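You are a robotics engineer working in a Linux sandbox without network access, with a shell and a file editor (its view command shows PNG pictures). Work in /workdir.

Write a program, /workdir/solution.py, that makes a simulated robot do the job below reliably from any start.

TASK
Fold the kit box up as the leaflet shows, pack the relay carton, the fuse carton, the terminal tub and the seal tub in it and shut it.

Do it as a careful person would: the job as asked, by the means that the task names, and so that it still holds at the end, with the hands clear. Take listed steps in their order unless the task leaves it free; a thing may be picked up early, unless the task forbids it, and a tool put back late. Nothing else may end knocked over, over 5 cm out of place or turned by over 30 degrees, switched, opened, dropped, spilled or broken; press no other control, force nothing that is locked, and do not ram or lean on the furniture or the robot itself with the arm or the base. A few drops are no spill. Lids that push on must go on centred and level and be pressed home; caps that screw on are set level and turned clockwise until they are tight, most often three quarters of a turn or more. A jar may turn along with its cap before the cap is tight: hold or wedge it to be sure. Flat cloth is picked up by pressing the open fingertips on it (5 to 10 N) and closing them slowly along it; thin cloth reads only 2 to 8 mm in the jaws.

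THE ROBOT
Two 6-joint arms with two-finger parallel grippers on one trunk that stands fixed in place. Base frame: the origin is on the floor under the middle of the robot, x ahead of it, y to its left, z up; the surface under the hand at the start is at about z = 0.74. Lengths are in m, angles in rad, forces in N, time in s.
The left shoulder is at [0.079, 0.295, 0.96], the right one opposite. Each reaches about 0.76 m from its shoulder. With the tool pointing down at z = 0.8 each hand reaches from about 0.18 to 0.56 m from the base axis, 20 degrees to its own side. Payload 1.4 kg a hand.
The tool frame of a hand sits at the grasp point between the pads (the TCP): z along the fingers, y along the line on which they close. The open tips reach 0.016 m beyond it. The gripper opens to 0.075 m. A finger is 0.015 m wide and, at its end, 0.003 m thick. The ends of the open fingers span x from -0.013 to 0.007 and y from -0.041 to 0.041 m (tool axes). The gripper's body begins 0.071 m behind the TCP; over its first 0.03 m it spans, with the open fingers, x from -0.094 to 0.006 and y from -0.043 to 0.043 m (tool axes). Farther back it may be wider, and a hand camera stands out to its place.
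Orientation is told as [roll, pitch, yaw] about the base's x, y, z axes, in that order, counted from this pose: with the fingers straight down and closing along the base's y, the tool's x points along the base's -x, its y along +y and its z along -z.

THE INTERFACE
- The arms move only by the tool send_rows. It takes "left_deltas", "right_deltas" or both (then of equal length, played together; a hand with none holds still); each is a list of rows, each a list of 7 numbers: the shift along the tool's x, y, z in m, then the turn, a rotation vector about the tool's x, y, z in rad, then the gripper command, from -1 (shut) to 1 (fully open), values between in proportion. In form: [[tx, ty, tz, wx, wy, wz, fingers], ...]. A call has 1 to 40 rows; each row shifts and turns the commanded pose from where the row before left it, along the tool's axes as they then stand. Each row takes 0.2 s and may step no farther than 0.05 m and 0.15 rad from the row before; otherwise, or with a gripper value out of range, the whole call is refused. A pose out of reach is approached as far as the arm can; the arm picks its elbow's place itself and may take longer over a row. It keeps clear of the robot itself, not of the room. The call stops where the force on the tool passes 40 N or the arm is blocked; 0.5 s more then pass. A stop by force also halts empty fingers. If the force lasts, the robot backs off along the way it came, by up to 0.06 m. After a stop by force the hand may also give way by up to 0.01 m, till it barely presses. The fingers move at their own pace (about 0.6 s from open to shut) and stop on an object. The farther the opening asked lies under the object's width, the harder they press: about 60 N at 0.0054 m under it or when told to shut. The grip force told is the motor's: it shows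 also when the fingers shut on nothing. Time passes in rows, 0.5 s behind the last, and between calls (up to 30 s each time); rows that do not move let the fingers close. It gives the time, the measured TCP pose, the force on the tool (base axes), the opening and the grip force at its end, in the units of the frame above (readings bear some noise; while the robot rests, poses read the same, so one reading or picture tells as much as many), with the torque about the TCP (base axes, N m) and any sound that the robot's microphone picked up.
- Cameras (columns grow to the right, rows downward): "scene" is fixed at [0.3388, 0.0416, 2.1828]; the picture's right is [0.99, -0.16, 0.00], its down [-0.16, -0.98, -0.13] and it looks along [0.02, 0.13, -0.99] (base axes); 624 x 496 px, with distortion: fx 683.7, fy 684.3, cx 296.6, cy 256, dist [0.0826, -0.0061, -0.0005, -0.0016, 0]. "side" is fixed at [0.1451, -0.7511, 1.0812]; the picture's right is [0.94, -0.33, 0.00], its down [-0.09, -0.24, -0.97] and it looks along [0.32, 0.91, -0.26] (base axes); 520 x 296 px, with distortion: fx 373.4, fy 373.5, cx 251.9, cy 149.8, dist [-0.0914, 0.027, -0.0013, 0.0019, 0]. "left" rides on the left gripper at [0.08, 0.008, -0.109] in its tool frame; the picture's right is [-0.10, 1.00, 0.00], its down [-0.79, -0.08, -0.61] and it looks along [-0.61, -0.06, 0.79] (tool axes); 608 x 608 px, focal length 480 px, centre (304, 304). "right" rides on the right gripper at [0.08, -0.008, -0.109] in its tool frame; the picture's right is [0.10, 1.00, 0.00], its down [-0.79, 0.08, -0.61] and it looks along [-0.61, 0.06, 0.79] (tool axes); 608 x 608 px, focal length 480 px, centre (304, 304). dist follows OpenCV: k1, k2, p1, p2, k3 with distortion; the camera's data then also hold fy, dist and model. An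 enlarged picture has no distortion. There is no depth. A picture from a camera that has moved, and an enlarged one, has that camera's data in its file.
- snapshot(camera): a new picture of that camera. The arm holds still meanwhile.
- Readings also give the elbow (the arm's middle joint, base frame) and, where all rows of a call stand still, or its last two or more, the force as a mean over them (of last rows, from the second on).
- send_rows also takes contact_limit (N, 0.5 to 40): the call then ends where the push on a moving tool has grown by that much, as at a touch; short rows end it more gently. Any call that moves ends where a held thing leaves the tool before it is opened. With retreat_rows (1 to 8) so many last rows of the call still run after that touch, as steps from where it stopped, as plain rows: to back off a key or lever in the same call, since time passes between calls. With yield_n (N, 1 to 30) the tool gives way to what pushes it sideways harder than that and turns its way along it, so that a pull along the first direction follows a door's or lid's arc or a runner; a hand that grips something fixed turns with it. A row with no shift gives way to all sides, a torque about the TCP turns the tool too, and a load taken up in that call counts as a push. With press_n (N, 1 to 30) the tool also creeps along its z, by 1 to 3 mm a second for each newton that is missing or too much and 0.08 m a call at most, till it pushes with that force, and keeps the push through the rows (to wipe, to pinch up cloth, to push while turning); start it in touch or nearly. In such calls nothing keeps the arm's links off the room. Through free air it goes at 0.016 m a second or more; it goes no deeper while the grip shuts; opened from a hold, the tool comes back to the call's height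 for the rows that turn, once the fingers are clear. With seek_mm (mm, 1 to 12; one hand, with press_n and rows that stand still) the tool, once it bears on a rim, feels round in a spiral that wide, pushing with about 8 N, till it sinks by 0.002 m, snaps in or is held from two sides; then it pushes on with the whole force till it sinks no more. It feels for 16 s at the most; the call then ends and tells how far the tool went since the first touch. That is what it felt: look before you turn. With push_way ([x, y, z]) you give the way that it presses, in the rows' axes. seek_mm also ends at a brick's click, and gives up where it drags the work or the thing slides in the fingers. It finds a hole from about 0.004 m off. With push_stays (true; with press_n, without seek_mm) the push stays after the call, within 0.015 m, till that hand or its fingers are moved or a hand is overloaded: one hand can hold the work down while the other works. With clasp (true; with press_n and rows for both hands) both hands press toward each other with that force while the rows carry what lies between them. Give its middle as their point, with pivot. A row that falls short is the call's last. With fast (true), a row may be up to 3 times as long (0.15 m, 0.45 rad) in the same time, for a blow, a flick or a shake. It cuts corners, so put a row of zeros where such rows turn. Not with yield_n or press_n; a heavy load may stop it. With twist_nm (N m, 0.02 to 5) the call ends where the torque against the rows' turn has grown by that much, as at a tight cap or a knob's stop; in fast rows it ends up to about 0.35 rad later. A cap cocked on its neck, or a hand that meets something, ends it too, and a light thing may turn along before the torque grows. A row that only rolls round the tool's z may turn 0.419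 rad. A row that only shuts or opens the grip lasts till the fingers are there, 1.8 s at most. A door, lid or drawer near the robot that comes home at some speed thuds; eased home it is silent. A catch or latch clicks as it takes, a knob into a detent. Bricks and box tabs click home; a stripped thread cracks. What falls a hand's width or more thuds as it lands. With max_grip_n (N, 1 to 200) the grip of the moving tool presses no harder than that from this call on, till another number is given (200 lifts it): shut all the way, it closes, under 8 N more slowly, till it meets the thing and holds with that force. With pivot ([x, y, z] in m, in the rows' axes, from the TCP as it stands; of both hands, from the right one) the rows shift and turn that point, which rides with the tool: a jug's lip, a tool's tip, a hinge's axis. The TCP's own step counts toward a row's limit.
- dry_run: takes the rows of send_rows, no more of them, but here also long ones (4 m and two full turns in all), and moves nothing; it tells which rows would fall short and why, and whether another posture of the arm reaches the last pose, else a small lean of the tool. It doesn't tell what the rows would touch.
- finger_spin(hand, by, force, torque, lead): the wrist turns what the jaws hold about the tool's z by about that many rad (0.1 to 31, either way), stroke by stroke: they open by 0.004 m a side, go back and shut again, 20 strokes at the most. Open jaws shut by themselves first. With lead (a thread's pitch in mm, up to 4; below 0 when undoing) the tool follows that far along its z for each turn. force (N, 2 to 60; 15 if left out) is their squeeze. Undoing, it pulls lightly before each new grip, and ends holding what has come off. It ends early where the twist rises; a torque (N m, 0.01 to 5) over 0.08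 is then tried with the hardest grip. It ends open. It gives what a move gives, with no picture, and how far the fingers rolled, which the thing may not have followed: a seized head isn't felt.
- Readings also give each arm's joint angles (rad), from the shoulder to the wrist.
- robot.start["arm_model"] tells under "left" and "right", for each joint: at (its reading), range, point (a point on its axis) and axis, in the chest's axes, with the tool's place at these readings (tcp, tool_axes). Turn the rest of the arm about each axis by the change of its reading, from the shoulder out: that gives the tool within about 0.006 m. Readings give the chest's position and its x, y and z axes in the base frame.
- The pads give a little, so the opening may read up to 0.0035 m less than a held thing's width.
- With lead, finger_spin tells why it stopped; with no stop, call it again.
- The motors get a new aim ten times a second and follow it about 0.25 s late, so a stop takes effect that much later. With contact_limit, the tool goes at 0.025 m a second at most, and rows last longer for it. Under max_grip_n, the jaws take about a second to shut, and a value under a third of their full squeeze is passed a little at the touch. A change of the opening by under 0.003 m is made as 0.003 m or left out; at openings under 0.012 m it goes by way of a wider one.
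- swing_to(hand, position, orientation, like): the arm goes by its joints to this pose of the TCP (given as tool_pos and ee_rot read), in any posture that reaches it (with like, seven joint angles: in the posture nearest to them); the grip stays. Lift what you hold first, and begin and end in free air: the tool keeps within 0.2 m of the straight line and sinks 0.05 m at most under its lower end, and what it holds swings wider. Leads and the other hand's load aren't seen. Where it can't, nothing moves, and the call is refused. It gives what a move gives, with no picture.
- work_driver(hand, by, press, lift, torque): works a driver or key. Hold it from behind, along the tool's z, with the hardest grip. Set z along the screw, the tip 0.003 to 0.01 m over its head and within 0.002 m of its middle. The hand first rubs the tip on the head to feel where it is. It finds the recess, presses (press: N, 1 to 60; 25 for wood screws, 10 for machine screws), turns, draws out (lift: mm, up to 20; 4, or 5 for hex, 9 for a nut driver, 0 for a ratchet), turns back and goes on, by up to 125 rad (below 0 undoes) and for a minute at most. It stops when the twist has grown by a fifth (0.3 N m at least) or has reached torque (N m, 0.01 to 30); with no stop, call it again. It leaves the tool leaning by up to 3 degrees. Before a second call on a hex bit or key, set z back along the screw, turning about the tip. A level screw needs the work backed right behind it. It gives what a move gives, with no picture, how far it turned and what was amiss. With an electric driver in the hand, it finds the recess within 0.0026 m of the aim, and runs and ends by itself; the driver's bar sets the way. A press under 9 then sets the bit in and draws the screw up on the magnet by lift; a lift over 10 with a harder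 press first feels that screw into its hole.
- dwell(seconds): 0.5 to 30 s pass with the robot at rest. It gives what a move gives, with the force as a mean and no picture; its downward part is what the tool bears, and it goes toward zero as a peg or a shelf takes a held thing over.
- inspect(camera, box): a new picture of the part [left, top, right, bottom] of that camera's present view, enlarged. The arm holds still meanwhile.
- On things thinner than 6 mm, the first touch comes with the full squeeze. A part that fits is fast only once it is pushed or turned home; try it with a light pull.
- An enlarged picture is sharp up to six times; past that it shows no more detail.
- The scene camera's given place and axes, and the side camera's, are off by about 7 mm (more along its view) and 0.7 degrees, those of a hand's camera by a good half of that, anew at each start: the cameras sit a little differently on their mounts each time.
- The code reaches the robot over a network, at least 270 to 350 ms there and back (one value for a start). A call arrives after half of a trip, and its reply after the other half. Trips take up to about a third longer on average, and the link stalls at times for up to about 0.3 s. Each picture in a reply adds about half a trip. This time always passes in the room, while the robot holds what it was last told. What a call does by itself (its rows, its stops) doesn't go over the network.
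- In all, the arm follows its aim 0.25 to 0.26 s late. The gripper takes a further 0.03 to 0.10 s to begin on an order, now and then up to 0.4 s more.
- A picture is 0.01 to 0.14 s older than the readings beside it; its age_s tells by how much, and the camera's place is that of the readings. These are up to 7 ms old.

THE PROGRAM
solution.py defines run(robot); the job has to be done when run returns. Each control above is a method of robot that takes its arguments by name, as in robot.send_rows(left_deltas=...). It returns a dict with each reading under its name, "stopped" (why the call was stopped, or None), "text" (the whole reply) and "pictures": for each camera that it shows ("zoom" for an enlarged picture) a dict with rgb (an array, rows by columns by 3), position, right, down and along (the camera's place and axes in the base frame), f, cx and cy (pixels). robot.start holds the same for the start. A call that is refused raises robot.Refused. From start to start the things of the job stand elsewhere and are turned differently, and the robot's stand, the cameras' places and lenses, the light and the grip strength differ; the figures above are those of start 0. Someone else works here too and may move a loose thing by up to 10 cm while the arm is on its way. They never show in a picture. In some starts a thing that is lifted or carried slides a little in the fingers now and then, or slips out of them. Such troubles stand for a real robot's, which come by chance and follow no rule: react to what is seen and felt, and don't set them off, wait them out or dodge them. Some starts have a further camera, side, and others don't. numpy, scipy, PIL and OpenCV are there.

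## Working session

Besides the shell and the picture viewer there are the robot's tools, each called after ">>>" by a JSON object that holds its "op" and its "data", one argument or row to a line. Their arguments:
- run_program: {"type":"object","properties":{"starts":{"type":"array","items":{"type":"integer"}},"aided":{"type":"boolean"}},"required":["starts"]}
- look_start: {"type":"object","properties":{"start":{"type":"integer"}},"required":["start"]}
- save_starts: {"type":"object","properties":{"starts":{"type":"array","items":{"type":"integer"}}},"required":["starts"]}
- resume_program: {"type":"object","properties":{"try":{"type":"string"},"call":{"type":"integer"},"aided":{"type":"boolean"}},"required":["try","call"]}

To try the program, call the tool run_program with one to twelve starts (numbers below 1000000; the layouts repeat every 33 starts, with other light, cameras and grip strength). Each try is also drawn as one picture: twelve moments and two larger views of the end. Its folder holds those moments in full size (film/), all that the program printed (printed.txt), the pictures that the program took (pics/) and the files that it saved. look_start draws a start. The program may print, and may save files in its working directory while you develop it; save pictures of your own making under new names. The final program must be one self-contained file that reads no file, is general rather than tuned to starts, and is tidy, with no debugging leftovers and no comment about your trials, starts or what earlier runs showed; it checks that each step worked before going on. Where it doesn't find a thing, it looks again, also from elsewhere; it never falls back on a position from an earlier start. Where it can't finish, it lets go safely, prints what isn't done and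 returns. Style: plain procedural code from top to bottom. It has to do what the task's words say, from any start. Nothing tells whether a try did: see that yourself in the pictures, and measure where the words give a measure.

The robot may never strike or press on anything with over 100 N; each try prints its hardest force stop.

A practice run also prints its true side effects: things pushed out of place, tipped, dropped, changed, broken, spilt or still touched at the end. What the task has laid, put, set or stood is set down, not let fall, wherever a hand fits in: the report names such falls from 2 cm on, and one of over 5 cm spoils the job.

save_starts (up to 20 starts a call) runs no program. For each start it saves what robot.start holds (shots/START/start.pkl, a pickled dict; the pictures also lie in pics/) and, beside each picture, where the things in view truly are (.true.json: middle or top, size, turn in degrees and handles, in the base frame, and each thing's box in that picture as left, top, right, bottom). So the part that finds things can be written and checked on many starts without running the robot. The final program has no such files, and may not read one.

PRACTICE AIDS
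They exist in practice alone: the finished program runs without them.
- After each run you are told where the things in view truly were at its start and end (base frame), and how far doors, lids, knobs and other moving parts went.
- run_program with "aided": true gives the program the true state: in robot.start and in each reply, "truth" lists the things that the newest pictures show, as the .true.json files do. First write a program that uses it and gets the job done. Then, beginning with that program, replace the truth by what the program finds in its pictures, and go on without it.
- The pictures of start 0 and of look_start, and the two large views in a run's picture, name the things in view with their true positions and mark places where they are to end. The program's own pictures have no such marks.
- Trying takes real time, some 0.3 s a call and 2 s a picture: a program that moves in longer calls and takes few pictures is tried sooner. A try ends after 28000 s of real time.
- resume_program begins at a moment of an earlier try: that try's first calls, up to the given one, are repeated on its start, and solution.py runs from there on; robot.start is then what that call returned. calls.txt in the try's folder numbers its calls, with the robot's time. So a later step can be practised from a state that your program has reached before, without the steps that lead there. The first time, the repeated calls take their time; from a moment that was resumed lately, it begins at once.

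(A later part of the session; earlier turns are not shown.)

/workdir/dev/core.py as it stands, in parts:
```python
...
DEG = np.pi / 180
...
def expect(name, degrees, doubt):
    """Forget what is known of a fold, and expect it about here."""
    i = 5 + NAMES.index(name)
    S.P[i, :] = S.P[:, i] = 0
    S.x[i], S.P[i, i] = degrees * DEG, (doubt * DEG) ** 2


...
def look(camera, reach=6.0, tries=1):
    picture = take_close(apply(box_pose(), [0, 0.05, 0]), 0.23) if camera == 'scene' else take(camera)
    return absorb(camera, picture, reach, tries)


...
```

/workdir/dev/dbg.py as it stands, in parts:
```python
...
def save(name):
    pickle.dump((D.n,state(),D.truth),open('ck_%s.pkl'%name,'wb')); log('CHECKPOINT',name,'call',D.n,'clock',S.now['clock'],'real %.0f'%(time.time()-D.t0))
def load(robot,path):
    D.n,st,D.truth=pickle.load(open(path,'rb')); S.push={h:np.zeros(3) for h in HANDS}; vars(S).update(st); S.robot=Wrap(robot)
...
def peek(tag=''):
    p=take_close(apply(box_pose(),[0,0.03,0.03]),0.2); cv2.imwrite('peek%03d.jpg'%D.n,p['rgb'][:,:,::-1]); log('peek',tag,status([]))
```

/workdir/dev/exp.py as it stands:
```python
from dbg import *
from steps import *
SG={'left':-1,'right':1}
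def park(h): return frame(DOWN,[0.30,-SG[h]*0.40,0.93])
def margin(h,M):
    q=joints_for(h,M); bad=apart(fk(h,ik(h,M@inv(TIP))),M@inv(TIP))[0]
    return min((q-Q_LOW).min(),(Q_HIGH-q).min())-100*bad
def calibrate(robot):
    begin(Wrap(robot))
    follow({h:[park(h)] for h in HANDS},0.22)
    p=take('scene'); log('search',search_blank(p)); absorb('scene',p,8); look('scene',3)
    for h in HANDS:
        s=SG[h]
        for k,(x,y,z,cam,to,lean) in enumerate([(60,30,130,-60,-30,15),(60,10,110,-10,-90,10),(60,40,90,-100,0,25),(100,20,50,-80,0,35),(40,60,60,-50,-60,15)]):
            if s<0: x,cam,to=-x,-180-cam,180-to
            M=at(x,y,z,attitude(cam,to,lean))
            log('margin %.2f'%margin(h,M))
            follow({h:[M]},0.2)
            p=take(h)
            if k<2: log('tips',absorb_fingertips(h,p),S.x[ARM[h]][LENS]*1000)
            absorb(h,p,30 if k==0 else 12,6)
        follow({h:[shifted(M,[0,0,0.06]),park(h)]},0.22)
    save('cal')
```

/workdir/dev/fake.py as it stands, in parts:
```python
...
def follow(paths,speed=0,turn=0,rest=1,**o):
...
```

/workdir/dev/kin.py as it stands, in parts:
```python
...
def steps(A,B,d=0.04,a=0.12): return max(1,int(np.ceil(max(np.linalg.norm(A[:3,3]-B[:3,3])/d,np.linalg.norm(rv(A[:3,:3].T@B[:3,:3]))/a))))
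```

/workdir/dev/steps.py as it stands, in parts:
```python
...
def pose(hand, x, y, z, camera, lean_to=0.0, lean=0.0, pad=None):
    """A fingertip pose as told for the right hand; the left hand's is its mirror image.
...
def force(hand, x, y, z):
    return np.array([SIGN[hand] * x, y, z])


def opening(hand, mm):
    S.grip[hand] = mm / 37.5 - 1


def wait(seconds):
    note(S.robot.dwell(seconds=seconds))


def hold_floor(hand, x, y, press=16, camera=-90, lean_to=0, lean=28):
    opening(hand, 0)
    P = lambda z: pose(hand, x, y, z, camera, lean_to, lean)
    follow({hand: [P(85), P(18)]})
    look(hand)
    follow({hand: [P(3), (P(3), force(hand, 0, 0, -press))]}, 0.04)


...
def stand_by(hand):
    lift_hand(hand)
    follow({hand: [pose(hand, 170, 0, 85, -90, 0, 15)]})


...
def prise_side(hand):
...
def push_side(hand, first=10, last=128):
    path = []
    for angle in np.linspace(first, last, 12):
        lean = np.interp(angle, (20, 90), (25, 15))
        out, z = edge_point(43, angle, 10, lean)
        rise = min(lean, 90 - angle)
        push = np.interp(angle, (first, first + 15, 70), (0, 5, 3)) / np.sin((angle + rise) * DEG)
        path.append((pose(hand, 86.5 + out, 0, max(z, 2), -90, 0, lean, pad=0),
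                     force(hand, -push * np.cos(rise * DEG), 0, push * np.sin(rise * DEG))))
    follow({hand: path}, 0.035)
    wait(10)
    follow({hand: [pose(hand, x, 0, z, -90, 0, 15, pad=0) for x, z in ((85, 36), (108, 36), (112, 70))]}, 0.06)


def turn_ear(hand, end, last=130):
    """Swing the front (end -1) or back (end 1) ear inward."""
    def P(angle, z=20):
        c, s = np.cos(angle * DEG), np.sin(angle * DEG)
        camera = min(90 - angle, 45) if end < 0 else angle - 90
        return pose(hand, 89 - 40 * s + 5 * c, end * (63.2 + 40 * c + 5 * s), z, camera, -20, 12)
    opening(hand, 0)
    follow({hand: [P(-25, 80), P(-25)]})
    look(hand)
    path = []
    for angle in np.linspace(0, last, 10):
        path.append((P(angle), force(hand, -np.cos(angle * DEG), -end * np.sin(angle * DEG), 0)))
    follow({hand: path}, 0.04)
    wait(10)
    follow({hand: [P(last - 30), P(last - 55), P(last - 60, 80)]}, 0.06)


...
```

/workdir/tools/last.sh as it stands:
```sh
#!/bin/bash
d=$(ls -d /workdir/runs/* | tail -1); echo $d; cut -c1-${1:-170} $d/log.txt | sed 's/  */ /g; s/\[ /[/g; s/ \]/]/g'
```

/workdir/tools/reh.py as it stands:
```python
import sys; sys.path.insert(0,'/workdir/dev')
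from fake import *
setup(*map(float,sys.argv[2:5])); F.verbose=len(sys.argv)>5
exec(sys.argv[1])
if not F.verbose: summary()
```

```bash
cd /workdir && sed -n 396,412p dev/core.py; ls view runs runs/011_start24 | head -80; cat start0/pics/000_scene.true.json 2>/dev/null | head -c 3000; ls start0/pics
```

```text
def sample(image, points):
    return map_coordinates(image, [points[..., 1], points[..., 0]], order=1, mode='nearest')


def card_mask(red, blue, light):
    return (red > 0.06) & (red < 0.5) & (blue < -0.15) & (blue > -0.75) & (light > 0.25)


def card_edges(camera, picture, C):
    """Points, to a fraction of a pixel, where card meets bench, and the normals that point off the card."""
    image, red, blue, light = hues(camera, picture)
    card = card_mask(red, blue, light)
    warm = (cv2.GaussianBlur(red, (0, 0), 0.7) > 0).astype(np.uint8)
    ys, xs = np.nonzero(warm - cv2.erode(warm, np.array([[0, 1, 0], [1, 1, 1], [0, 1, 0]], np.uint8)))
    smooth = cv2.GaussianBlur(np.clip(red, -0.25, 0.25), (0, 0), 1.3)
    n = -unit(np.stack([cv2.Sobel(smooth, -1, 1, 0)[ys, xs], cv2.Sobel(smooth, -1, 0, 1)[ys, xs]], 1))
runs:
003_start1
004_start1
005_start1
006_start1
007_start1
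008_start1
009_start24
010_start24
011_start24
012_start24
013_start24
014_start24
015_start24
016_start24
017_start24
018_start24
019_start24

runs/011_start24:
calls.txt
ck_above.pkl
ck_cal.pkl
film
film.png
log.txt
ov
pics
printed.txt
solution.py

view:
a.jpg
a.png
b.png
leaf.png
plans.png
pnp.pkl
rect.png
sheet0.jpg
sheet1.jpg
sheet2.jpg
sheet3.jpg
000_left.json
000_left.png
000_right.json
000_right.png
000_scene.json
000_scene.png
000_side.json
000_side.png
```

View /workdir/view/plans.png

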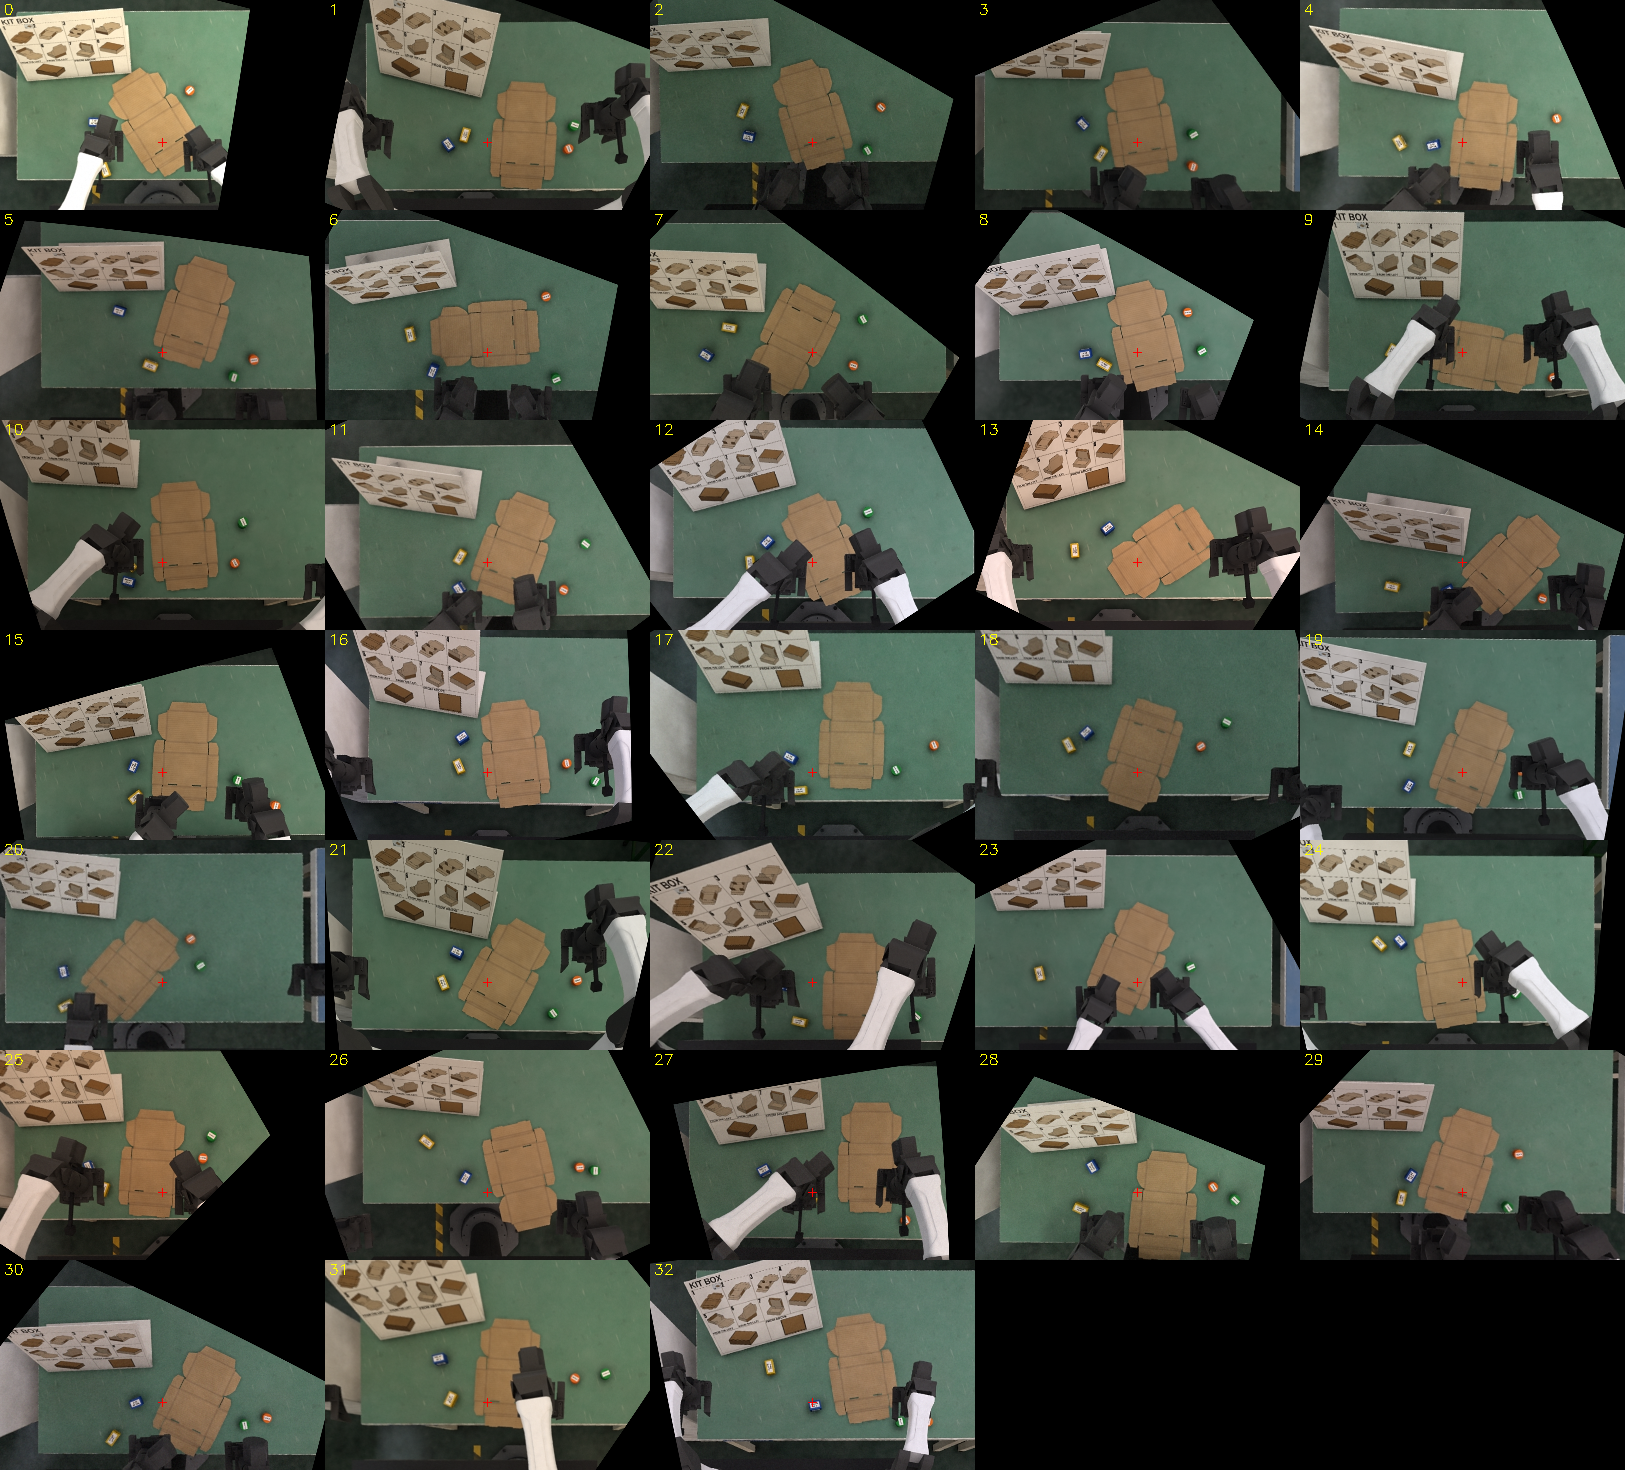

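View /workdir/view/leaf.png

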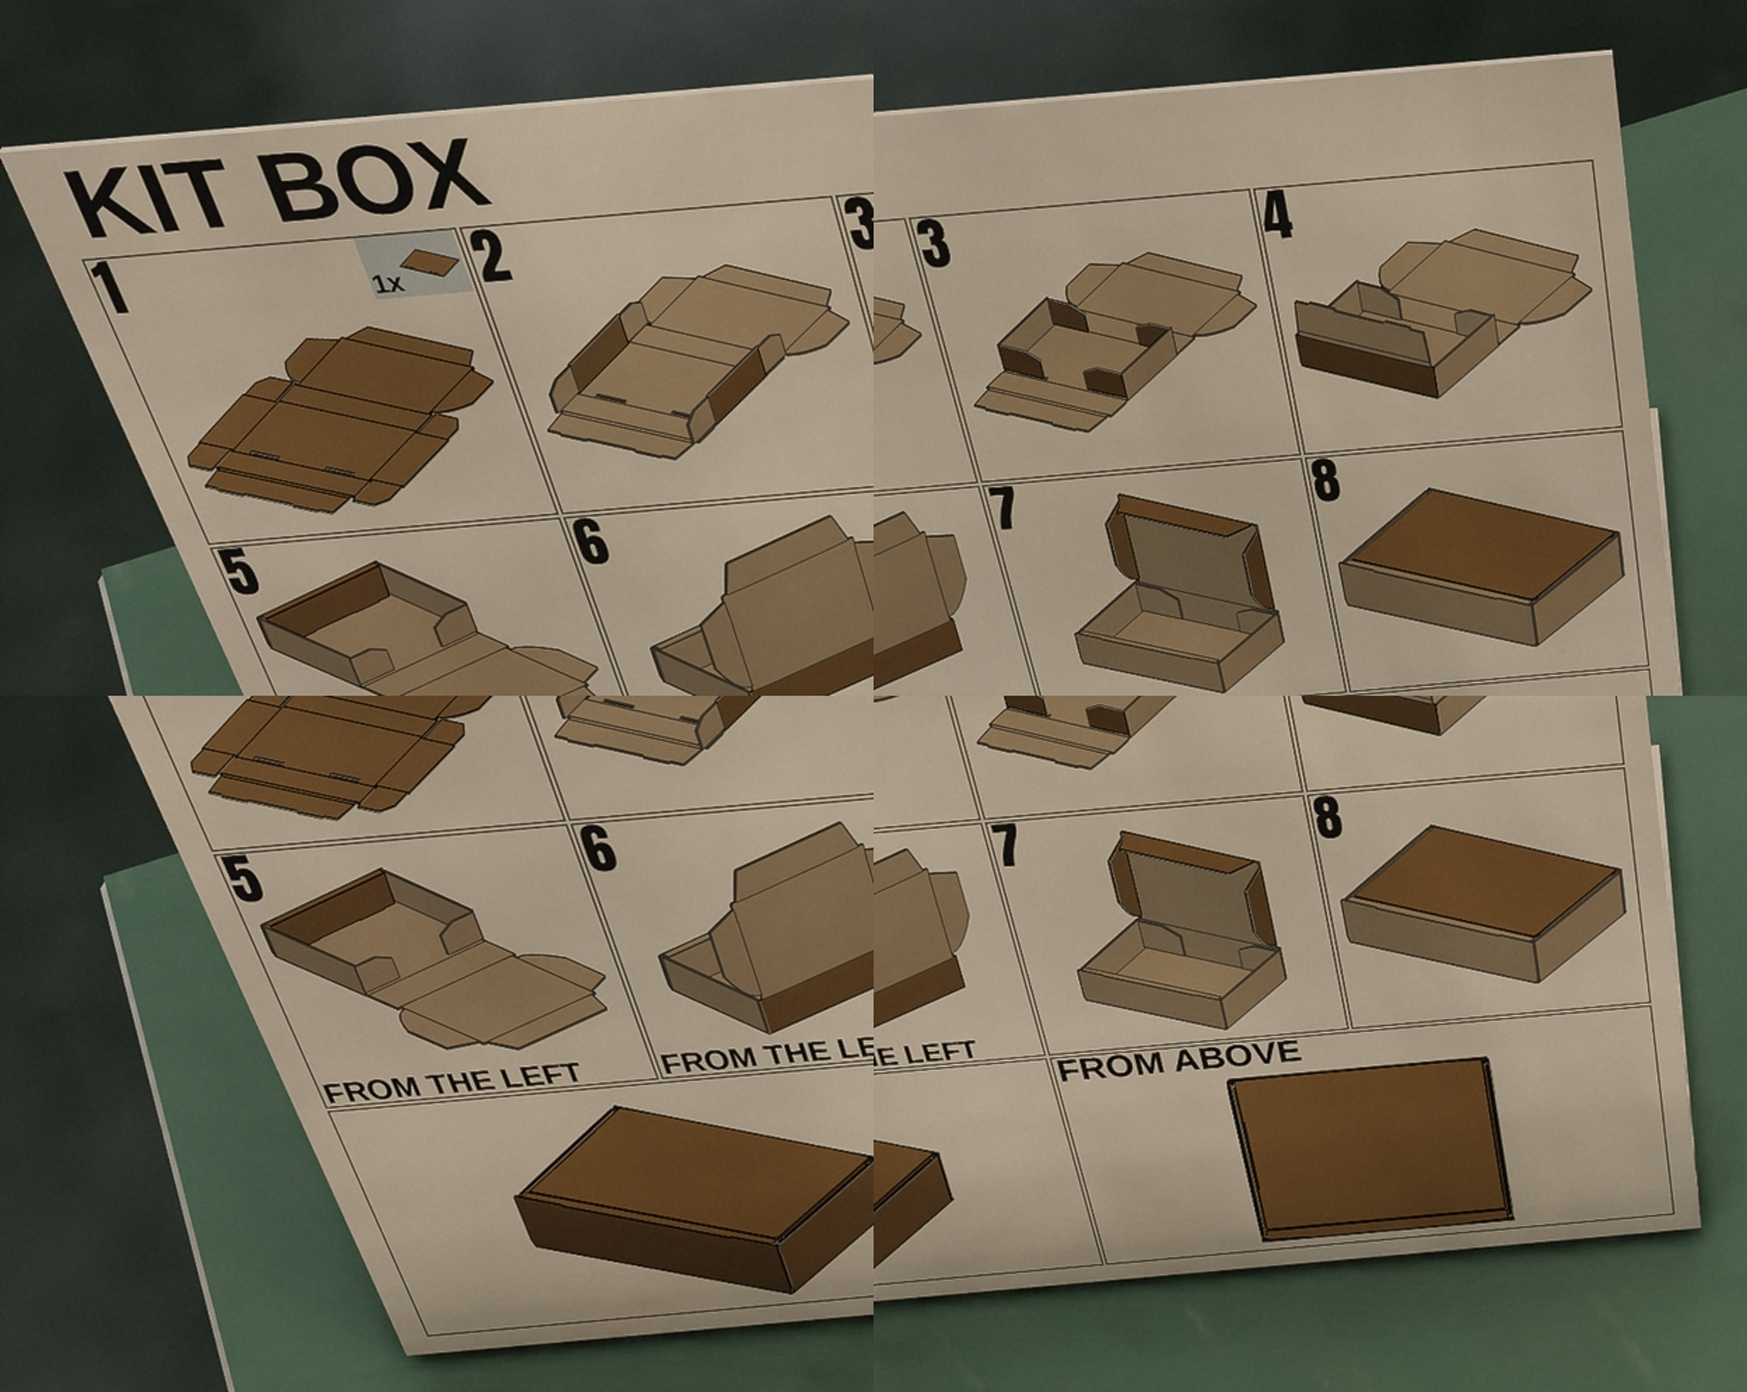

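```bash
cd /workdir && python3 -c "
import json
t=json.load(open('shots/24/pics/000_scene.true.json')) if __import__('os').path.exists('shots/24/pics/000_scene.true.json') else None
print(json.dumps(t)[:5000])
"; ls shots/24 shots/24/pics; cat runs/018_start24/log.txt | cut -c1-200 | tail -20
```

```text
{"time_s": 0.0, "things": [{"name": "kit box", "centre": [0.393, 0.037, 0.741], "size": [0.173, 0.133, 0.003], "yaw": -81.0, "tilt": 0, "foot_top_z": [0.74, 0.743], "box": [275, 263, 371, 338]}, {"name": "relay carton", "centre": [0.569, 0.239, 0.755], "size": [0.046, 0.034, 0.03], "yaw": -139.0, "tilt": 0, "foot_top_z": [0.74, 0.77], "box": [215, 193, 242, 224]}, {"name": "kit box inside", "top": [0.395, 0.038, 0.743], "size": [0.146, 0.096], "yaw": -81.0}, {"name": "fuse carton", "centre": [0.562, 0.323, 0.75], "size": [0.055, 0.032, 0.02], "yaw": -135.0, "tilt": 0, "foot_top_z": [0.74, 0.76], "box": [173, 195, 203, 225]}, {"name": "terminal tub", "centre": [0.363, -0.221, 0.753], "size": [0.04, 0.04, 0.026], "yaw": -41.0, "tilt": 0, "foot_top_z": [0.74, 0.766], "box": [443, 311, 466, 332]}, {"name": "seal tub", "centre": [0.435, -0.215, 0.751], "size": [0.036, 0.036, 0.022], "yaw": 36.0, "tilt": 0, "foot_top_z": [0.74, 0.762]}, {"name": "kit box right front ear", "centre": [0.321, -0.084, 0.741], "handles": [[0.3, -0.083, 0.741]], "moves": "turns", "axis": [-0.16, 0.99, 0.0], "pivot": [0.348, -0.08, 0.741], "now": -0.0, "shut_open": [90.0, 0.0], "box": [371, 324, 393, 355]}, {"name": "kit box right side", "centre": [0.411, -0.069, 0.741], "moves": "turns", "axis": [-0.99, -0.16, 0.0], "pivot": [0.407, -0.048, 0.741], "now": 0.0, "shut_open": [90.0, 0.0], "box": [361, 263, 391, 327]}, {"name": "kit box front wall", "centre": [0.306, 0.023, 0.741], "moves": "turns", "axis":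 [-0.16, 0.99, 0.0], "pivot": [0.327, 0.027, 0.741], "now": -0.0, "shut_open": [90.0, 0.0], "box": [282, 328, 374, 360]}, {"name": "kit box wall top", "centre": [0.281, 0.019, 0.741], "moves": "turns", "axis": [-0.16, 0.99, 0.0], "pivot": [0.285, 0.02, 0.741], "now": -0.0, "shut_open": [90.0, 0.0], "box": [286, 350, 372, 362]}, {"name": "kit box inner wall", "centre": [0.257, 0.015, 0.741], "handles": [[0.244, 0.013, 0.741]], "moves": "turns", "axis": [-0.16, 0.99, 0.0], "pivot": [0.278, 0.019, 0.741], "now": -0.0, "shut_open": [90.0, 0.0], "box": [287, 353, 374, 385]}, {"name": "kit box right back ear", "centre": [0.497, -0.055, 0.741], "handles": [[0.514, -0.048, 0.741]], "moves": "turns", "axis": [0.16, -0.99, 0.0], "pivot": [0.473, -0.06, 0.741], "now": 0.0, "shut_open": [90.0, 0.0], "box": [359, 240, 379, 264]}, {"name": "kit box back wall", "centre": [0.48, 0.052, 0.741], "moves": "turns", "axis": [0.16, -0.99, 0.0], "pivot": [0.459, 0.048, 0.741], "now": -0.0, "shut_open": [90.0, 0.0], "box": [274, 242, 361, 272]}, {"name": "kit box left front ear", "centre": [0.286, 0.129, 0.741], "handles": [[0.267, 0.117, 0.741]], "moves": "turns", "axis": [-0.16, 0.99, 0.0], "pivot": [0.313, 0.134, 0.741], "now": -0.0, "shut_open": [90.0, 0.0], "box": [261, 336, 283, 367]}, {"name": "kit box left side", "centre": [0.375, 0.144, 0.741], "moves": "turns", "axis": [0.99, 0.16, 0.0], "pivot": [0.379, 0.123, 0.741], "now": 0.0, "shut_open": [90.0, 0.0], "box": [255, 272, 283, 338]}, {"name": "kit box right lid wing", "centre": [0.581, -0.031, 0.741], "handles": [[0.592, -0.04, 0.741]], "moves": "turns", "axis": [-0.99, -0.16, 0.0], "pivot": [0.575, -0.016, 0.741], "now": 0.0, "shut_open": [90.0, 0.0], "box": [348, 191, 369, 240]}]}
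shots/24:
pics
start.pkl

shots/24/pics:
000_left.json
000_left.png
000_left.true.json
000_right.json
000_right.png
000_right.true.json
000_scene.json
000_scene.png
000_scene.true.json
000_side.json
000_side.png
000_side.true.json
[29] prise_side R[101.2   1.1  15.1] e[ 0.2  1.1 -0.5] F[ 1 -1  1] w75 |  (393 37 741 y-81 t0)
[30] look right True fit 0.89 n 429 0.1s jump [-0.5 -0.5  0.1] box [384.7  34. ] -80.7 (393 37 741 y-81 t0) 
[31] prise_side R[84.1 -2.6 24.1] e[  4.2  -2.6 -12.8] F[14 -2  0] w75 | rside=24 (393 37 741 y-81 t0)
[32] prise_side R[104.8   1.1  21.2] e[0.8 1.1 1.4] F[-1  1  0] w75 | rside=6 (393 37 741 y-81 t0)
[33] push_side R[29.2 -0.3 42.8] e[-10.8  -0.3   2. ] F[ 5 -2  2] w75 | rside=125 (393 37 741 y-81 t0)
[34] run R[95.2 -2.5 37.7] e[ 0.5 -2.5 -0.1] F[-1  4 -1] w75 | rside=64 (393 37 741 y-81 t0)
[35] push_side R[30.7  1.2 41.2] e[-9.2  1.2  0.4] F[3 1 2] w75 | rside=125 (393 37 741 y-81 t0)
[36] waited R[30.7  1.2 41.2] e[-9.2  1.2  0.4] F[3 1 2] w75 | rside=126 (393 37 741 y-81 t0)
[37] run R[95.3 -2.8 35.4] e[ 0.5 -2.8 -2.4] F[-1  4 -1] w75 | rside=75 (393 37 741 y-81 t0)
[38] push_side R[25.1  2.5 44.3] e[-14.8   2.5   3.5] F[ 5 -4  3] w75 | rside=130 (393 37 741 y-81 t0)
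[39] waited R[25.1  2.5 44.3] e[-14.8   2.5   3.5] F[ 5 -4  3] w75 | rside=132 (393 37 741 y-81 t0)
[40] run R[95.8 -2.3 34.5] e[ 1.1 -2.3 -3.3] F[-2  6 -1] w75 | rside=79 (393 37 741 y-81 t0)
[41] push_side R[25.2  1.9 42.5] e[-14.7   1.9   1.7] F[ 5 -3  1] w75 | rside=132 (393 37 741 y-81 t0)
[42] run R[96.3 -2.1 35.8] e[ 1.5 -2.1 -2. ] F[-1  4 -2] w75 | rside=79 (393 37 741 y-81 t0)
[43] push_side R[25.2  2.5 42.7] e[-14.7   2.5   1.9] F[ 5 -4  1] w75 | rside=132 (393 36 741 y-81 t0)
[44] run R[95.6 -2.6 35.4] e[ 0.8 -2.6 -2.4] F[-1  4 -2] w75 | rside=79 (393 36 741 y-81 t0)
[45] push_side R[21.5  2.5 38.1] e[-4.   2.5  6.4] F[ 5 -5  7] w75 | rside=138 rfe=-7 rbe=-7 (393 36 741 y-81 t0)
[46] peek   | rside=138 rfe=-8 rbe=-8 (393 36 741 y-81 t0)
[47] run R[95.5 -3.3 35.3] e[ 0.7 -3.3 -2.6] F[-1  3 -1] w75 | rside=81 rfe=-1 rbe=-1 (393 36 741 y-81 t0)
[49] peek   | rside=81 rfe=-1 rbe=-1 (393 36 741 y-81 t0)
```

```bash
cd /workdir && python3 - <<'E'
import re
s=open('dev/steps.py').read()
a=s.index('def turn_ear'); 
s=s[:a]+'''def turn_ear(hand, end, last=132):
    """Swing the front (end -1) or back (end 1) ear inward."""
    def P(angle, z=22):
        c, s = np.cos(angle * DEG), np.sin(angle * DEG)
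        stance = (min(90 - angle, 45), 10, 18) if end < 0 else (-90, -40, 20)
        return pose(hand, 90 - 36 * s + 6 * c, end * (63.2 + 36 * c + 6 * s), z, *stance)
    opening(hand, 0)
    follow({hand: [P(-25, 80), P(-25)]})
    look(hand)
    path = []
    for angle in np.linspace(0, last, 10):
        path.append((P(angle), force(hand, -np.cos(angle * DEG), -end * np.sin(angle * DEG), 0)))
    follow({hand: path}, 0.04)
    wait(10)
    follow({hand: [P(last - 30), P(last - 60), P(last - 65, 80)]}, 0.06)
    expect(hand[0] + ('fe' if end < 0 else 'be'), 78, 10)


def walls_and_ears():
    hold_floor('left', 45, 0)
    prise_side('right')
    push_side('right')
    stand_by('left')
    hold_floor('right', 45, 0)
    prise_side('left')
    push_side('left')
    turn_ear('left', 1)
    turn_ear('left', -1)
    stand_by('left')
    stand_by('right')
    hold_floor('left', 45, 0)
    turn_ear('right', 1)
    turn_ear('right', -1)
'''
s=s.replace("lean_to=0, lean=28):","lean_to=0, lean=33):")
s=s.replace("""for x, z in ((85, 36), (108, 36), (112, 70))]}, 0.06)
""","""for x, z in ((85, 36), (108, 36), (112, 70))]}, 0.06)
    expect(hand[0] + 'side', 76, 6)
""")
open('dev/steps.py','w').write(s)
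E
python3 tools/reh.py "walls_and_ears()" 0.393 0.037 -81 v
```

```text
hold_floor     l joint 0.57 l4@0 gap 425 body/finger@0 minx 224 cam minz 65 body
hold_floor     l joint 1.03 l3@1 gap 445 body/finger@0 minx 271 cam minz 50 body
prise_side     r joint 0.57 r4@0 gap 126 body/finger@1 minx 236 cam minz 89 body
prise_side     r joint 0.79 r4@0 gap 112 body/finger@10 minx 309 cam minz 80 body
prise_side     r joint 0.71 r4@0 gap 114 body/finger@0 minx 309 cam minz 72 body
push_side      r joint 0.75 r4@9 gap 70 body/finger@11 minx 302 cam minz 71 body
push_side      r joint 0.62 r4@2 gap 89 body/finger@0 minx 305 cam minz 112 body
lift_hand      l joint 1.03 l5@1 gap 105 finger/finger@1 minx 271 cam minz 50 body
stand_by       l joint 0.81 l4@0 gap 140 body/finger@0 minx 258 cam minz 140 body
hold_floor     r joint 0.68 r4@0 gap 205 body/body@0 minx 308 cam minz 65 body
hold_floor     r joint 0.99 r5@0 gap 220 body/body@0 minx 308 cam minz 50 body
prise_side     l joint 0.83 l4@0 gap 126 finger/body@1 minx 261 cam minz 89 body
prise_side     l joint 1.03 l4@0 gap 112 finger/body@10 minx 269 cam minz 80 body
prise_side     l joint 0.94 l4@0 gap 114 finger/body@0 minx 262 cam minz 72 body
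push_side      l joint 1.00 l4@10 gap 70 finger/body@11 minx 265 cam minz 71 body
push_side      l joint 0.85 l4@2 gap 89 finger/body@0 minx 271 cam minz 112 body
turn_ear       l joint 0.88 l4@0 gap 146 body/body@1 minx 289 cam minz 89 body
turn_ear       l joint 1.11 l4@3 gap 90 body/body@7 minx 288 cam minz 89 body
turn_ear       l joint 0.96 l4@2 gap 90 body/body@0 minx 307 cam minz 89 body
turn_ear       l joint 0.52 l6@1 gap 113 finger/body@0 minx 190 body minz 93 body
turn_ear       l joint 0.58 l6@0 gap 49 finger/body@8 minx 186 body minz 90 body
turn_ear       l joint 0.85 l3@1 gap 49 finger/body@0 minx 236 body minz 95 body
lift_hand      l joint 0.90 l3@0 gap 105 finger/cam@0 minx 236 body minz 155 body
stand_by       l joint 0.81 l4@0 gap 118 finger/body@0 minx 242 cam minz 155 body
lift_hand      r joint 0.81 r4@1 gap 205 body/body@1 minx 308 cam minz 50 body
stand_by       r joint 0.59 r4@0 gap 236 body/body@0 minx 313 cam minz 140 body
hold_floor     l joint 0.88 l4@0 gap 205 body/body@0 minx 262 cam minz 65 body
hold_floor     l joint 1.03 l3@1 gap 220 body/body@0 minx 271 cam minz 50 body
turn_ear       r joint 0.63 r4@0 gap 146 body/body@1 minx 340 cam minz 89 body
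turn_ear       r joint 0.62 r3@2 gap 90 body/body@7 minx 317 cam minz 89 body
turn_ear       r joint 0.60 r3@2 gap 90 body/body@0 minx 334 cam minz 89 body
turn_ear       r joint 0.22 r6@0 gap 113 body/finger@0 minx 221 body minz 93 body
turn_ear       r joint 0.27 r6@0 gap 49 body/finger@8 minx 211 body minz 90 body
turn_ear       r joint 0.72 r6@2 gap 49 body/finger@0 minx 240 body minz 95 body
```

```bash
cd /workdir && cat > solution.py <<'E'
import sys; sys.path.insert(0,'/workdir/dev')
from exp import *
def run(robot):
    load(robot,'/workdir/runs/011_start24/ck_cal.pkl')
    walls_and_ears()
    stand_by('right'); look('right'); peek()
    save('ears')
E
```

```text
(no output)
```

>>> {"op": "resume_program", "data": {
  "try": "011_start24",
  "call": 25,
  "aided": true
}}

```text
start 24: the program ran to its end; ended at 244 s after 53 calls; force stops 0; side effects: kit box is still touched; kit box left back ear is still touched; picture: runs/020_start24/film.png
truly, at the start (base frame, m): kit box middle [0.393, 0.037, 0.741], turned -81.0 degrees; relay carton middle [0.569, 0.239, 0.755], turned -139.0 degrees; kit box inside top [0.395, 0.038, 0.743], turned -81.0 degrees; fuse carton middle [0.562, 0.323, 0.75], turned -135.0 degrees; terminal tub middle [0.363, -0.221, 0.753], turned -41.0 degrees; seal tub middle [0.435, -0.215, 0.751], turned 36.0 degrees; kit box right front ear middle [0.321, -0.084, 0.741], turned to -0.0 degrees (shut 90.0, open 0.0); kit box right side middle [0.411, -0.069, 0.741], turned to 0.0 degrees (shut 90.0, open 0.0); kit box front wall middle [0.306, 0.023, 0.741], turned to -0.0 degrees (shut 90.0, open 0.0); kit box wall top middle [0.281, 0.019, 0.741], turned to -0.0 degrees (shut 90.0, open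 0.0); kit box inner wall middle [0.257, 0.015, 0.741], turned to -0.0 degrees (shut 90.0, open 0.0); kit box right back ear middle [0.497, -0.055, 0.741], turned to 0.0 degrees (shut 90.0, open 0.0); kit box back wall middle [0.48, 0.052, 0.741], turned to -0.0 degrees (shut 90.0, open 0.0); kit box left front ear middle [0.286, 0.129, 0.741], turned to -0.0 degrees (shut 90.0, open 0.0); kit box left side middle [0.375, 0.144, 0.741], turned to 0.0 degrees (shut 90.0, open 0.0); kit box right lid wing middle [0.581, -0.031, 0.741], turned to 0.0 degrees (shut 90.0, open 0.0)
truly, at the end (base frame, m): kit box middle [0.395, 0.036, 0.741], turned -81.0 degrees; relay carton middle [0.569, 0.239, 0.755], turned -139.0 degrees; kit box inside top [0.396, 0.037, 0.743], turned -81.0 degrees; fuse carton middle [0.562, 0.323, 0.75], turned -135.0 degrees; terminal tub middle [0.363, -0.221, 0.753], turned -41.0 degrees; seal tub middle [0.435, -0.215, 0.751], turned 36.0 degrees; kit box left side middle [0.38, 0.129, 0.762], turned to 70.7 degrees (shut 90.0, open 0.0); kit box left back ear middle [0.45, 0.116, 0.77], turned to 81.6 degrees (shut 90.0, open 0.0); kit box left front ear middle [0.317, 0.093, 0.771], turned to 80.2 degrees (shut 90.0, open 0.0); kit box back wall middle [0.482, 0.05, 0.741], turned to 0.0 degrees (shut 90.0, open 0.0); kit box front wall middle [0.307, 0.023, 0.742], turned to 0.0 degrees (shut 90.0, open 0.0); kit box right side middle [0.409, -0.056, 0.762], turned to 72.6 degrees (shut 90.0, open 0.0); kit box wall top middle [0.283, 0.019, 0.742], turned to -0.0 degrees (shut 90.0, open 0.0); kit box right front ear middle [0.339, -0.041, 0.77], turned to 82.5 degrees (shut 90.0, open 0.0); kit box right back ear middle [0.471,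 -0.022, 0.769], turned to 81.8 degrees (shut 90.0, open 0.0); kit box inner wall middle [0.259, 0.015, 0.742], turned to -0.0 degrees (shut 90.0, open 0.0)
truly, parts that move: kit box right front ear turns from 90 (shut) to 0 (open) degrees: -0 at the start, -0 to 141.3 on the way, 82.5 at the end; kit box right side turns from 90 (shut) to 0 (open) degrees: 0 at the start, 0 to 124.5 on the way, 72.6 at the end; kit box front wall turns from 90 (shut) to 0 (open) degrees: -0 at the start, -0 to -0 on the way, 0 at the end; kit box wall top turns from 90 (shut) to 0 (open) degrees: -0 at the start, -0 to -0 on the way, -0 at the end; kit box inner wall turns from 90 (shut) to 0 (open) degrees: -0 at the start, -0 to -0 on the way, -0 at the end; kit box right back ear turns from 90 (shut) to 0 (open) degrees: 0 at the start, 0 to 148.3 on the way, 81.8 at the end; kit box back wall turns from 90 (shut) to 0 (open) degrees: -0 at the start, -0 to -0 on the way, 0 at the end; kit box left front ear turns from 90 (shut) to 0 (open) degrees: -0 at the start, -0 to 136.4 on the way, 80.2 at the end
```

```bash
cd /workdir && tools/last.sh 230
```

```text
/workdir/runs/020_start24
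[26] hold_floor L[-45.5 -0.2 17.2] e[-0.5 -0.2 -0.8] F[0 2 1] w0 | (393 37 741 y-81 t0)
[27] look left True fit 0.85 n 431 0.1s jump [-0.1 -0. 0.1] box [384.8 34.1] -80.7 (393 37 741 y-81 t0) 
[28] hold_floor L[-47.7 -1.5 3.7] e[-2.7 -1.5 0.7] F[-3 0 22] w0 | (393 37 741 y-81 t0)
[29] prise_side R[114.9 0.8 12.9] e[1.5 0.8 -0.4] F[1 -3 2] w50 | (393 37 741 y-81 t0)
[30] look right True fit 0.87 n 403 0.1s jump [-0.5 -0.4 0.1] box [384.8 34.] -80.7 (393 37 741 y-81 t0) 
[31] prise_side R[19. 0.2 55.5] e[-78.1 0.2 26.5] F[-1 0 0] w50 | rside=10 (393 37 741 y-81 t0)
[32] prise_side R[116.4 -2.1 12.9] e[1. -2.1 -0.7] F[-2 3 0] w50 | rside=10 (393 37 741 y-81 t0)
[33] push_side R[45. 0.8 36.6] e[1.8 0.8 1.7] F[5 -3 4] w50 | rside=123 (393 37 741 y-81 t0)
[35] push_side R[88.7 -1.6 75.7] e[0.9 -1.6 -0.8] F[-1 -1 -2] w50 | rside=73 (393 37 741 y-81 t0)
[36] lift_hand L[-43.8 -0.2 85.4] e[1.2 -0.3 0.4] F[1 1 -2] w0 | rside=73 (393 37 742 y-81 t0)
[37] stand_by L[-172.7 0.5 81.9] e[-2.7 0.5 -3.1] F[2 1 -1] w0 | rside=73 (393 37 742 y-81 t0)
[38] hold_floor R[45.4 -2. 19.5] e[0.4 -2. 1.5] F[0 0 1] w0 | rside=73 (393 37 742 y-81 t0)
[39] look right True fit 0.87 n 587 0.1s jump [-0.9 0.1 -0.9] box [385.1 34.] -80.7 (393 37 742 y-81 t0) rside=76~1/73
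[40] hold_floor R[47.5 -2.7 0.9] e[2.5 -2.7 -2.1] F[0 1 19] w0 | rside=73 (393 37 741 y-81 t0)
[41] prise_side L[-115. -0.9 11.3] e[-1.6 -0.9 -2.1] F[0 1 1] w50 | rside=73 (393 37 741 y-81 t0)
[42] look left True fit 0.86 n 413 0.1s jump [-0.1 -0.4 0.1] box [385. 34.1] -80.7 (393 37 741 y-81 t0) rside=76~1/73
[43] prise_side L[-87.3 0.4 38.8] e[9.8 0.4 9.8] F[-12 -2 3] w51 | rside=73 lside=49 (393 37 741 y-81 t0)
[44] prise_side L[-115.5 -0.2 13.1] e[-0.2 -0.2 -0.4] F[1 0 2] w50 | rside=73 lside=22 (393 37 741 y-81 t0)
[45] push_side L[-51.1 1.5 34.2] e[-7.8 1.5 -0.7] F[-6 -3 4] w50 | rside=73 lside=114 (393 37 741 y-81 t0)
[47] push_side L[-87.8 0.8 75.1] e[0.1 0.8 -1.4] F[0 0 -2] w50 | rside=73 lside=68 (393 37 741 y-81 t0)
[48] turn_ear L[-110.2 91.8 23.1] e[0.5 -1.5 1.1] F[0 1 1] w0 | rside=73 lside=68 (393 37 741 y-81 t0)
[49] look left True fit 0.94 n 217 0.1s jump [-0.8 -0.3 -0.6] box [385.1 34.] -80.7 (393 37 741 y-81 t0) rside=76~1/73 lside=73~4/68
[50] turn_ear L[-64.7 49.9 22.8] e[-5.4 6.3 0.8] F[1 5 0] w0 | rside=73 lside=81 lbe=147 (393 37 741 y-81 t0)
[52] turn_ear L[-59.2 82. 76.9] e[-0. -0.8 -3.1] F[1 0 -3] w0 | rside=73 lside=66 lbe=86 (393 37 741 y-81 t0)
[53] turn_ear L[-112.9 -95.2 20.9] e[-2.3 -1.9 -1.1] F[0 1 4] w0 | rside=72 lside=66 lbe=86 (393 37 741 y-81 t0)
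[54] look left True fit 0.77 n 207 0.1s jump [-0.9 2. -0.2] box [384.7 34.2] -80.6 (393 37 741 y-81 t0) rside=75~1/72 lside=66~1/66 lbe=78~10/86
[55] turn_ear L[-60.5 -46.3 22.8] e[-1.3 -2.7 0.8] F[-1 -4 2] w0 | rside=72 lside=74 lfe=136 lbe=86 (393 37 741 y-81 t0)
[57] turn_ear L[-59.4 -81.5 79.6] e[-0.1 1.3 -0.4] F[0 0 -2] w0 | rside=72 lside=67 lfe=80 lbe=86 (393 37 741 y-81 t0)
[58] lift_hand L[-58.9 -81.4 83.8] e[0.3 1.4 -1.2] F[0 0 -1] w0 | rside=72 lside=67 lfe=80 lbe=86 (393 37 741 y-81 t0)
[59] stand_by L[-169.7 0.1 83.5] e[0.3 0.1 -1.5] F[0 -3 0] w0 | rside=72 lside=67 lfe=80 lbe=86 (393 37 741 y-81 t0)
[60] lift_hand R[46.5 0. 85.8] e[1.3 -0.2 0.8] F[0 1 0] w0 | rside=72 lside=67 lfe=80 lbe=86 (393 37 742 y-81 t0)
[61] stand_by R[170.8 0.3 83.9] e[0.8 0.3 -1.1] F[0 4 -1] w0 | rside=72 lside=67 lfe=80 lbe=86 (393 37 742 y-81 t0)
[62] hold_floor L[-43.7 -1.7 17.3] e[1.3 -1.7 -0.7] F[0 1 2] w0 | rside=72 lside=67 lfe=80 lbe=86 (393 37 742 y-81 t0)
[63] look left True fit 0.89 n 424 0.1s jump [-1.2 -0.1 0.] box [384.7 34.1] -80.6 (393 37 742 y-81 t0) rside=75~1/72 lside=67~0/67 lfe=78~10/80 lbe=78~10/86
[64] hold_floor L[-47. 1.5 3.7] e[-2. 1.5 0.7] F[-1 -5 23] w0 | rside=72 lside=71 lfe=80 lbe=82 (393 37 741 y-81 t0)
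[65] turn_ear R[111.1 94.8 24.1] e[0.4 1.5 2.1] F[1 -1 2] w0 | rside=72 lside=71 lfe=80 lbe=82 (393 37 741 y-81 t0)
[66] look right True fit 0.87 n 221 0.1s jump [-1.3 -0.6 -0.2] box [384.6 34.1] -80.6 (393 37 741 y-81 t0) rside=75~1/72 lside=67~0/71 lfe=78~10/80 lbe=78~10/82
[67] turn_ear R[66.2 48.1 22.4] e[7. 4.5 0.4] F[-2 6 1] w0 | rside=79 lside=71 lfe=80 rbe=148 lbe=82 (393 37 741 y-81 t0)
[69] turn_ear R[59.6 80.6 78.] e[0.4 -2.2 -2.] F[0 1 -2] w0 | rside=71 lside=71 lfe=80 rbe=82 lbe=82 (394 37 741 y-81 t0)
[70] turn_ear R[111.8 -94.4 21.5] e[1.2 -1.1 -0.5] F[1 0 3] w0 | rside=71 lside=71 lfe=80 rbe=82 lbe=82 (394 37 741 y-81 t0)
[71] look right True fit 0.79 n 257 0.1s jump [-0.8 1.9 0.8] box [384.7 34.] -80.6 (394 37 741 y-81 t0) rside=75~1/71 lside=67~0/71 lfe=81~0/80 rbe=78~10/82 lbe=78~10/82
[72] turn_ear R[62.4 -46.3 24.] e[3.1 -2.8 2.] F[1 -5 3] w0 | rside=83 lside=71 rfe=141 lfe=80 rbe=82 lbe=82 (394 36 741 y-81 t0)
[74] turn_ear R[60.6 -81.9 78.9] e[1.4 0.9 -1.1] F[1 0 -2] w0 | rside=73 lside=71 rfe=82 lfe=80 rbe=82 lbe=82 (394 36 741 y-81 t0)
[75] lift_hand R[61. -82.6 82.8] e[1.7 0.2 -2.2] F[1 -1 -2] w0 | rside=73 lside=71 rfe=82 lfe=80 rbe=82 lbe=82 (394 36 741 y-81 t0)
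[76] stand_by R[171. 0.5 83.5] e[1. 0.5 -1.5] F[1 -4 1] w0 | rside=73 lside=71 rfe=82 lfe=80 rbe=82 lbe=82 (395 36 741 y-81 t0)
[77] look right True fit 0.82 n 302 0.1s jump [-1.2 0.4 -0.1] box [384.6 33.9] -80.6 (395 36 741 y-81 t0) rside=75~1/73 lside=67~0/71 rfe=84~1/82 lfe=81~0/80 rbe=78~10/82 lbe=78~10/82
[78] peek | rside=73 lside=71 rfe=82 lfe=80 rbe=82 lbe=82 (395 36 741 y-81 t0)
[78] CHECKPOINT ears call 78 clock 242.5 real 225
```

```bash
cd /workdir/runs/020_start24 && python3 ../../tools/mont.py ../../view/a.jpg 3 520 peek078.jpg ov/077.jpg ov/063.jpg && cat ../../tools/mont.py; ls pics | head -40; tail -5 calls.txt
```

```text
import sys,cv2,glob,numpy as np
# mont.py out cols size files...
out,cols,sz=sys.argv[1],int(sys.argv[2]),int(sys.argv[3]); fs=sys.argv[4:]
ims=[]
for f in fs:
    im=cv2.imread(f); k=sz/max(im.shape[:2]); im=cv2.resize(im,None,fx=k,fy=k,interpolation=cv2.INTER_AREA if k<1 else cv2.INTER_CUBIC)
    cv2.putText(im,f.split('/')[-1][:-4],(4,14),0,0.5,(255,255,255),1); ims.append(im)
H=max(i.shape[0] for i in ims);W=max(i.shape[1] for i in ims)
ims=[cv2.copyMakeBorder(i,0,H-i.shape[0],0,W-i.shape[1],0) for i in ims]
while len(ims)%cols: ims.append(ims[0]*0)
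cv2.imwrite(out,np.vstack([np.hstack(ims[k:k+cols]) for k in range(0,len(ims),cols)]))
036_left.json
036_left.png
040_right.json
040_right.png
052_right.json
052_right.png
056_left.json
056_left.png
066_left.json
066_left.png
074_left.json
074_left.png
085_left.json
085_left.png
089_right.json
089_right.png
095_right.json
095_right.png
103_right.json
103_right.png
104_zoom.json
104_zoom.png
74 236.3 s send_rows
75 237.8 s send_rows
76 242.5 s send_rows
77 242.9 s snapshot
78 243.6 s inspect
```

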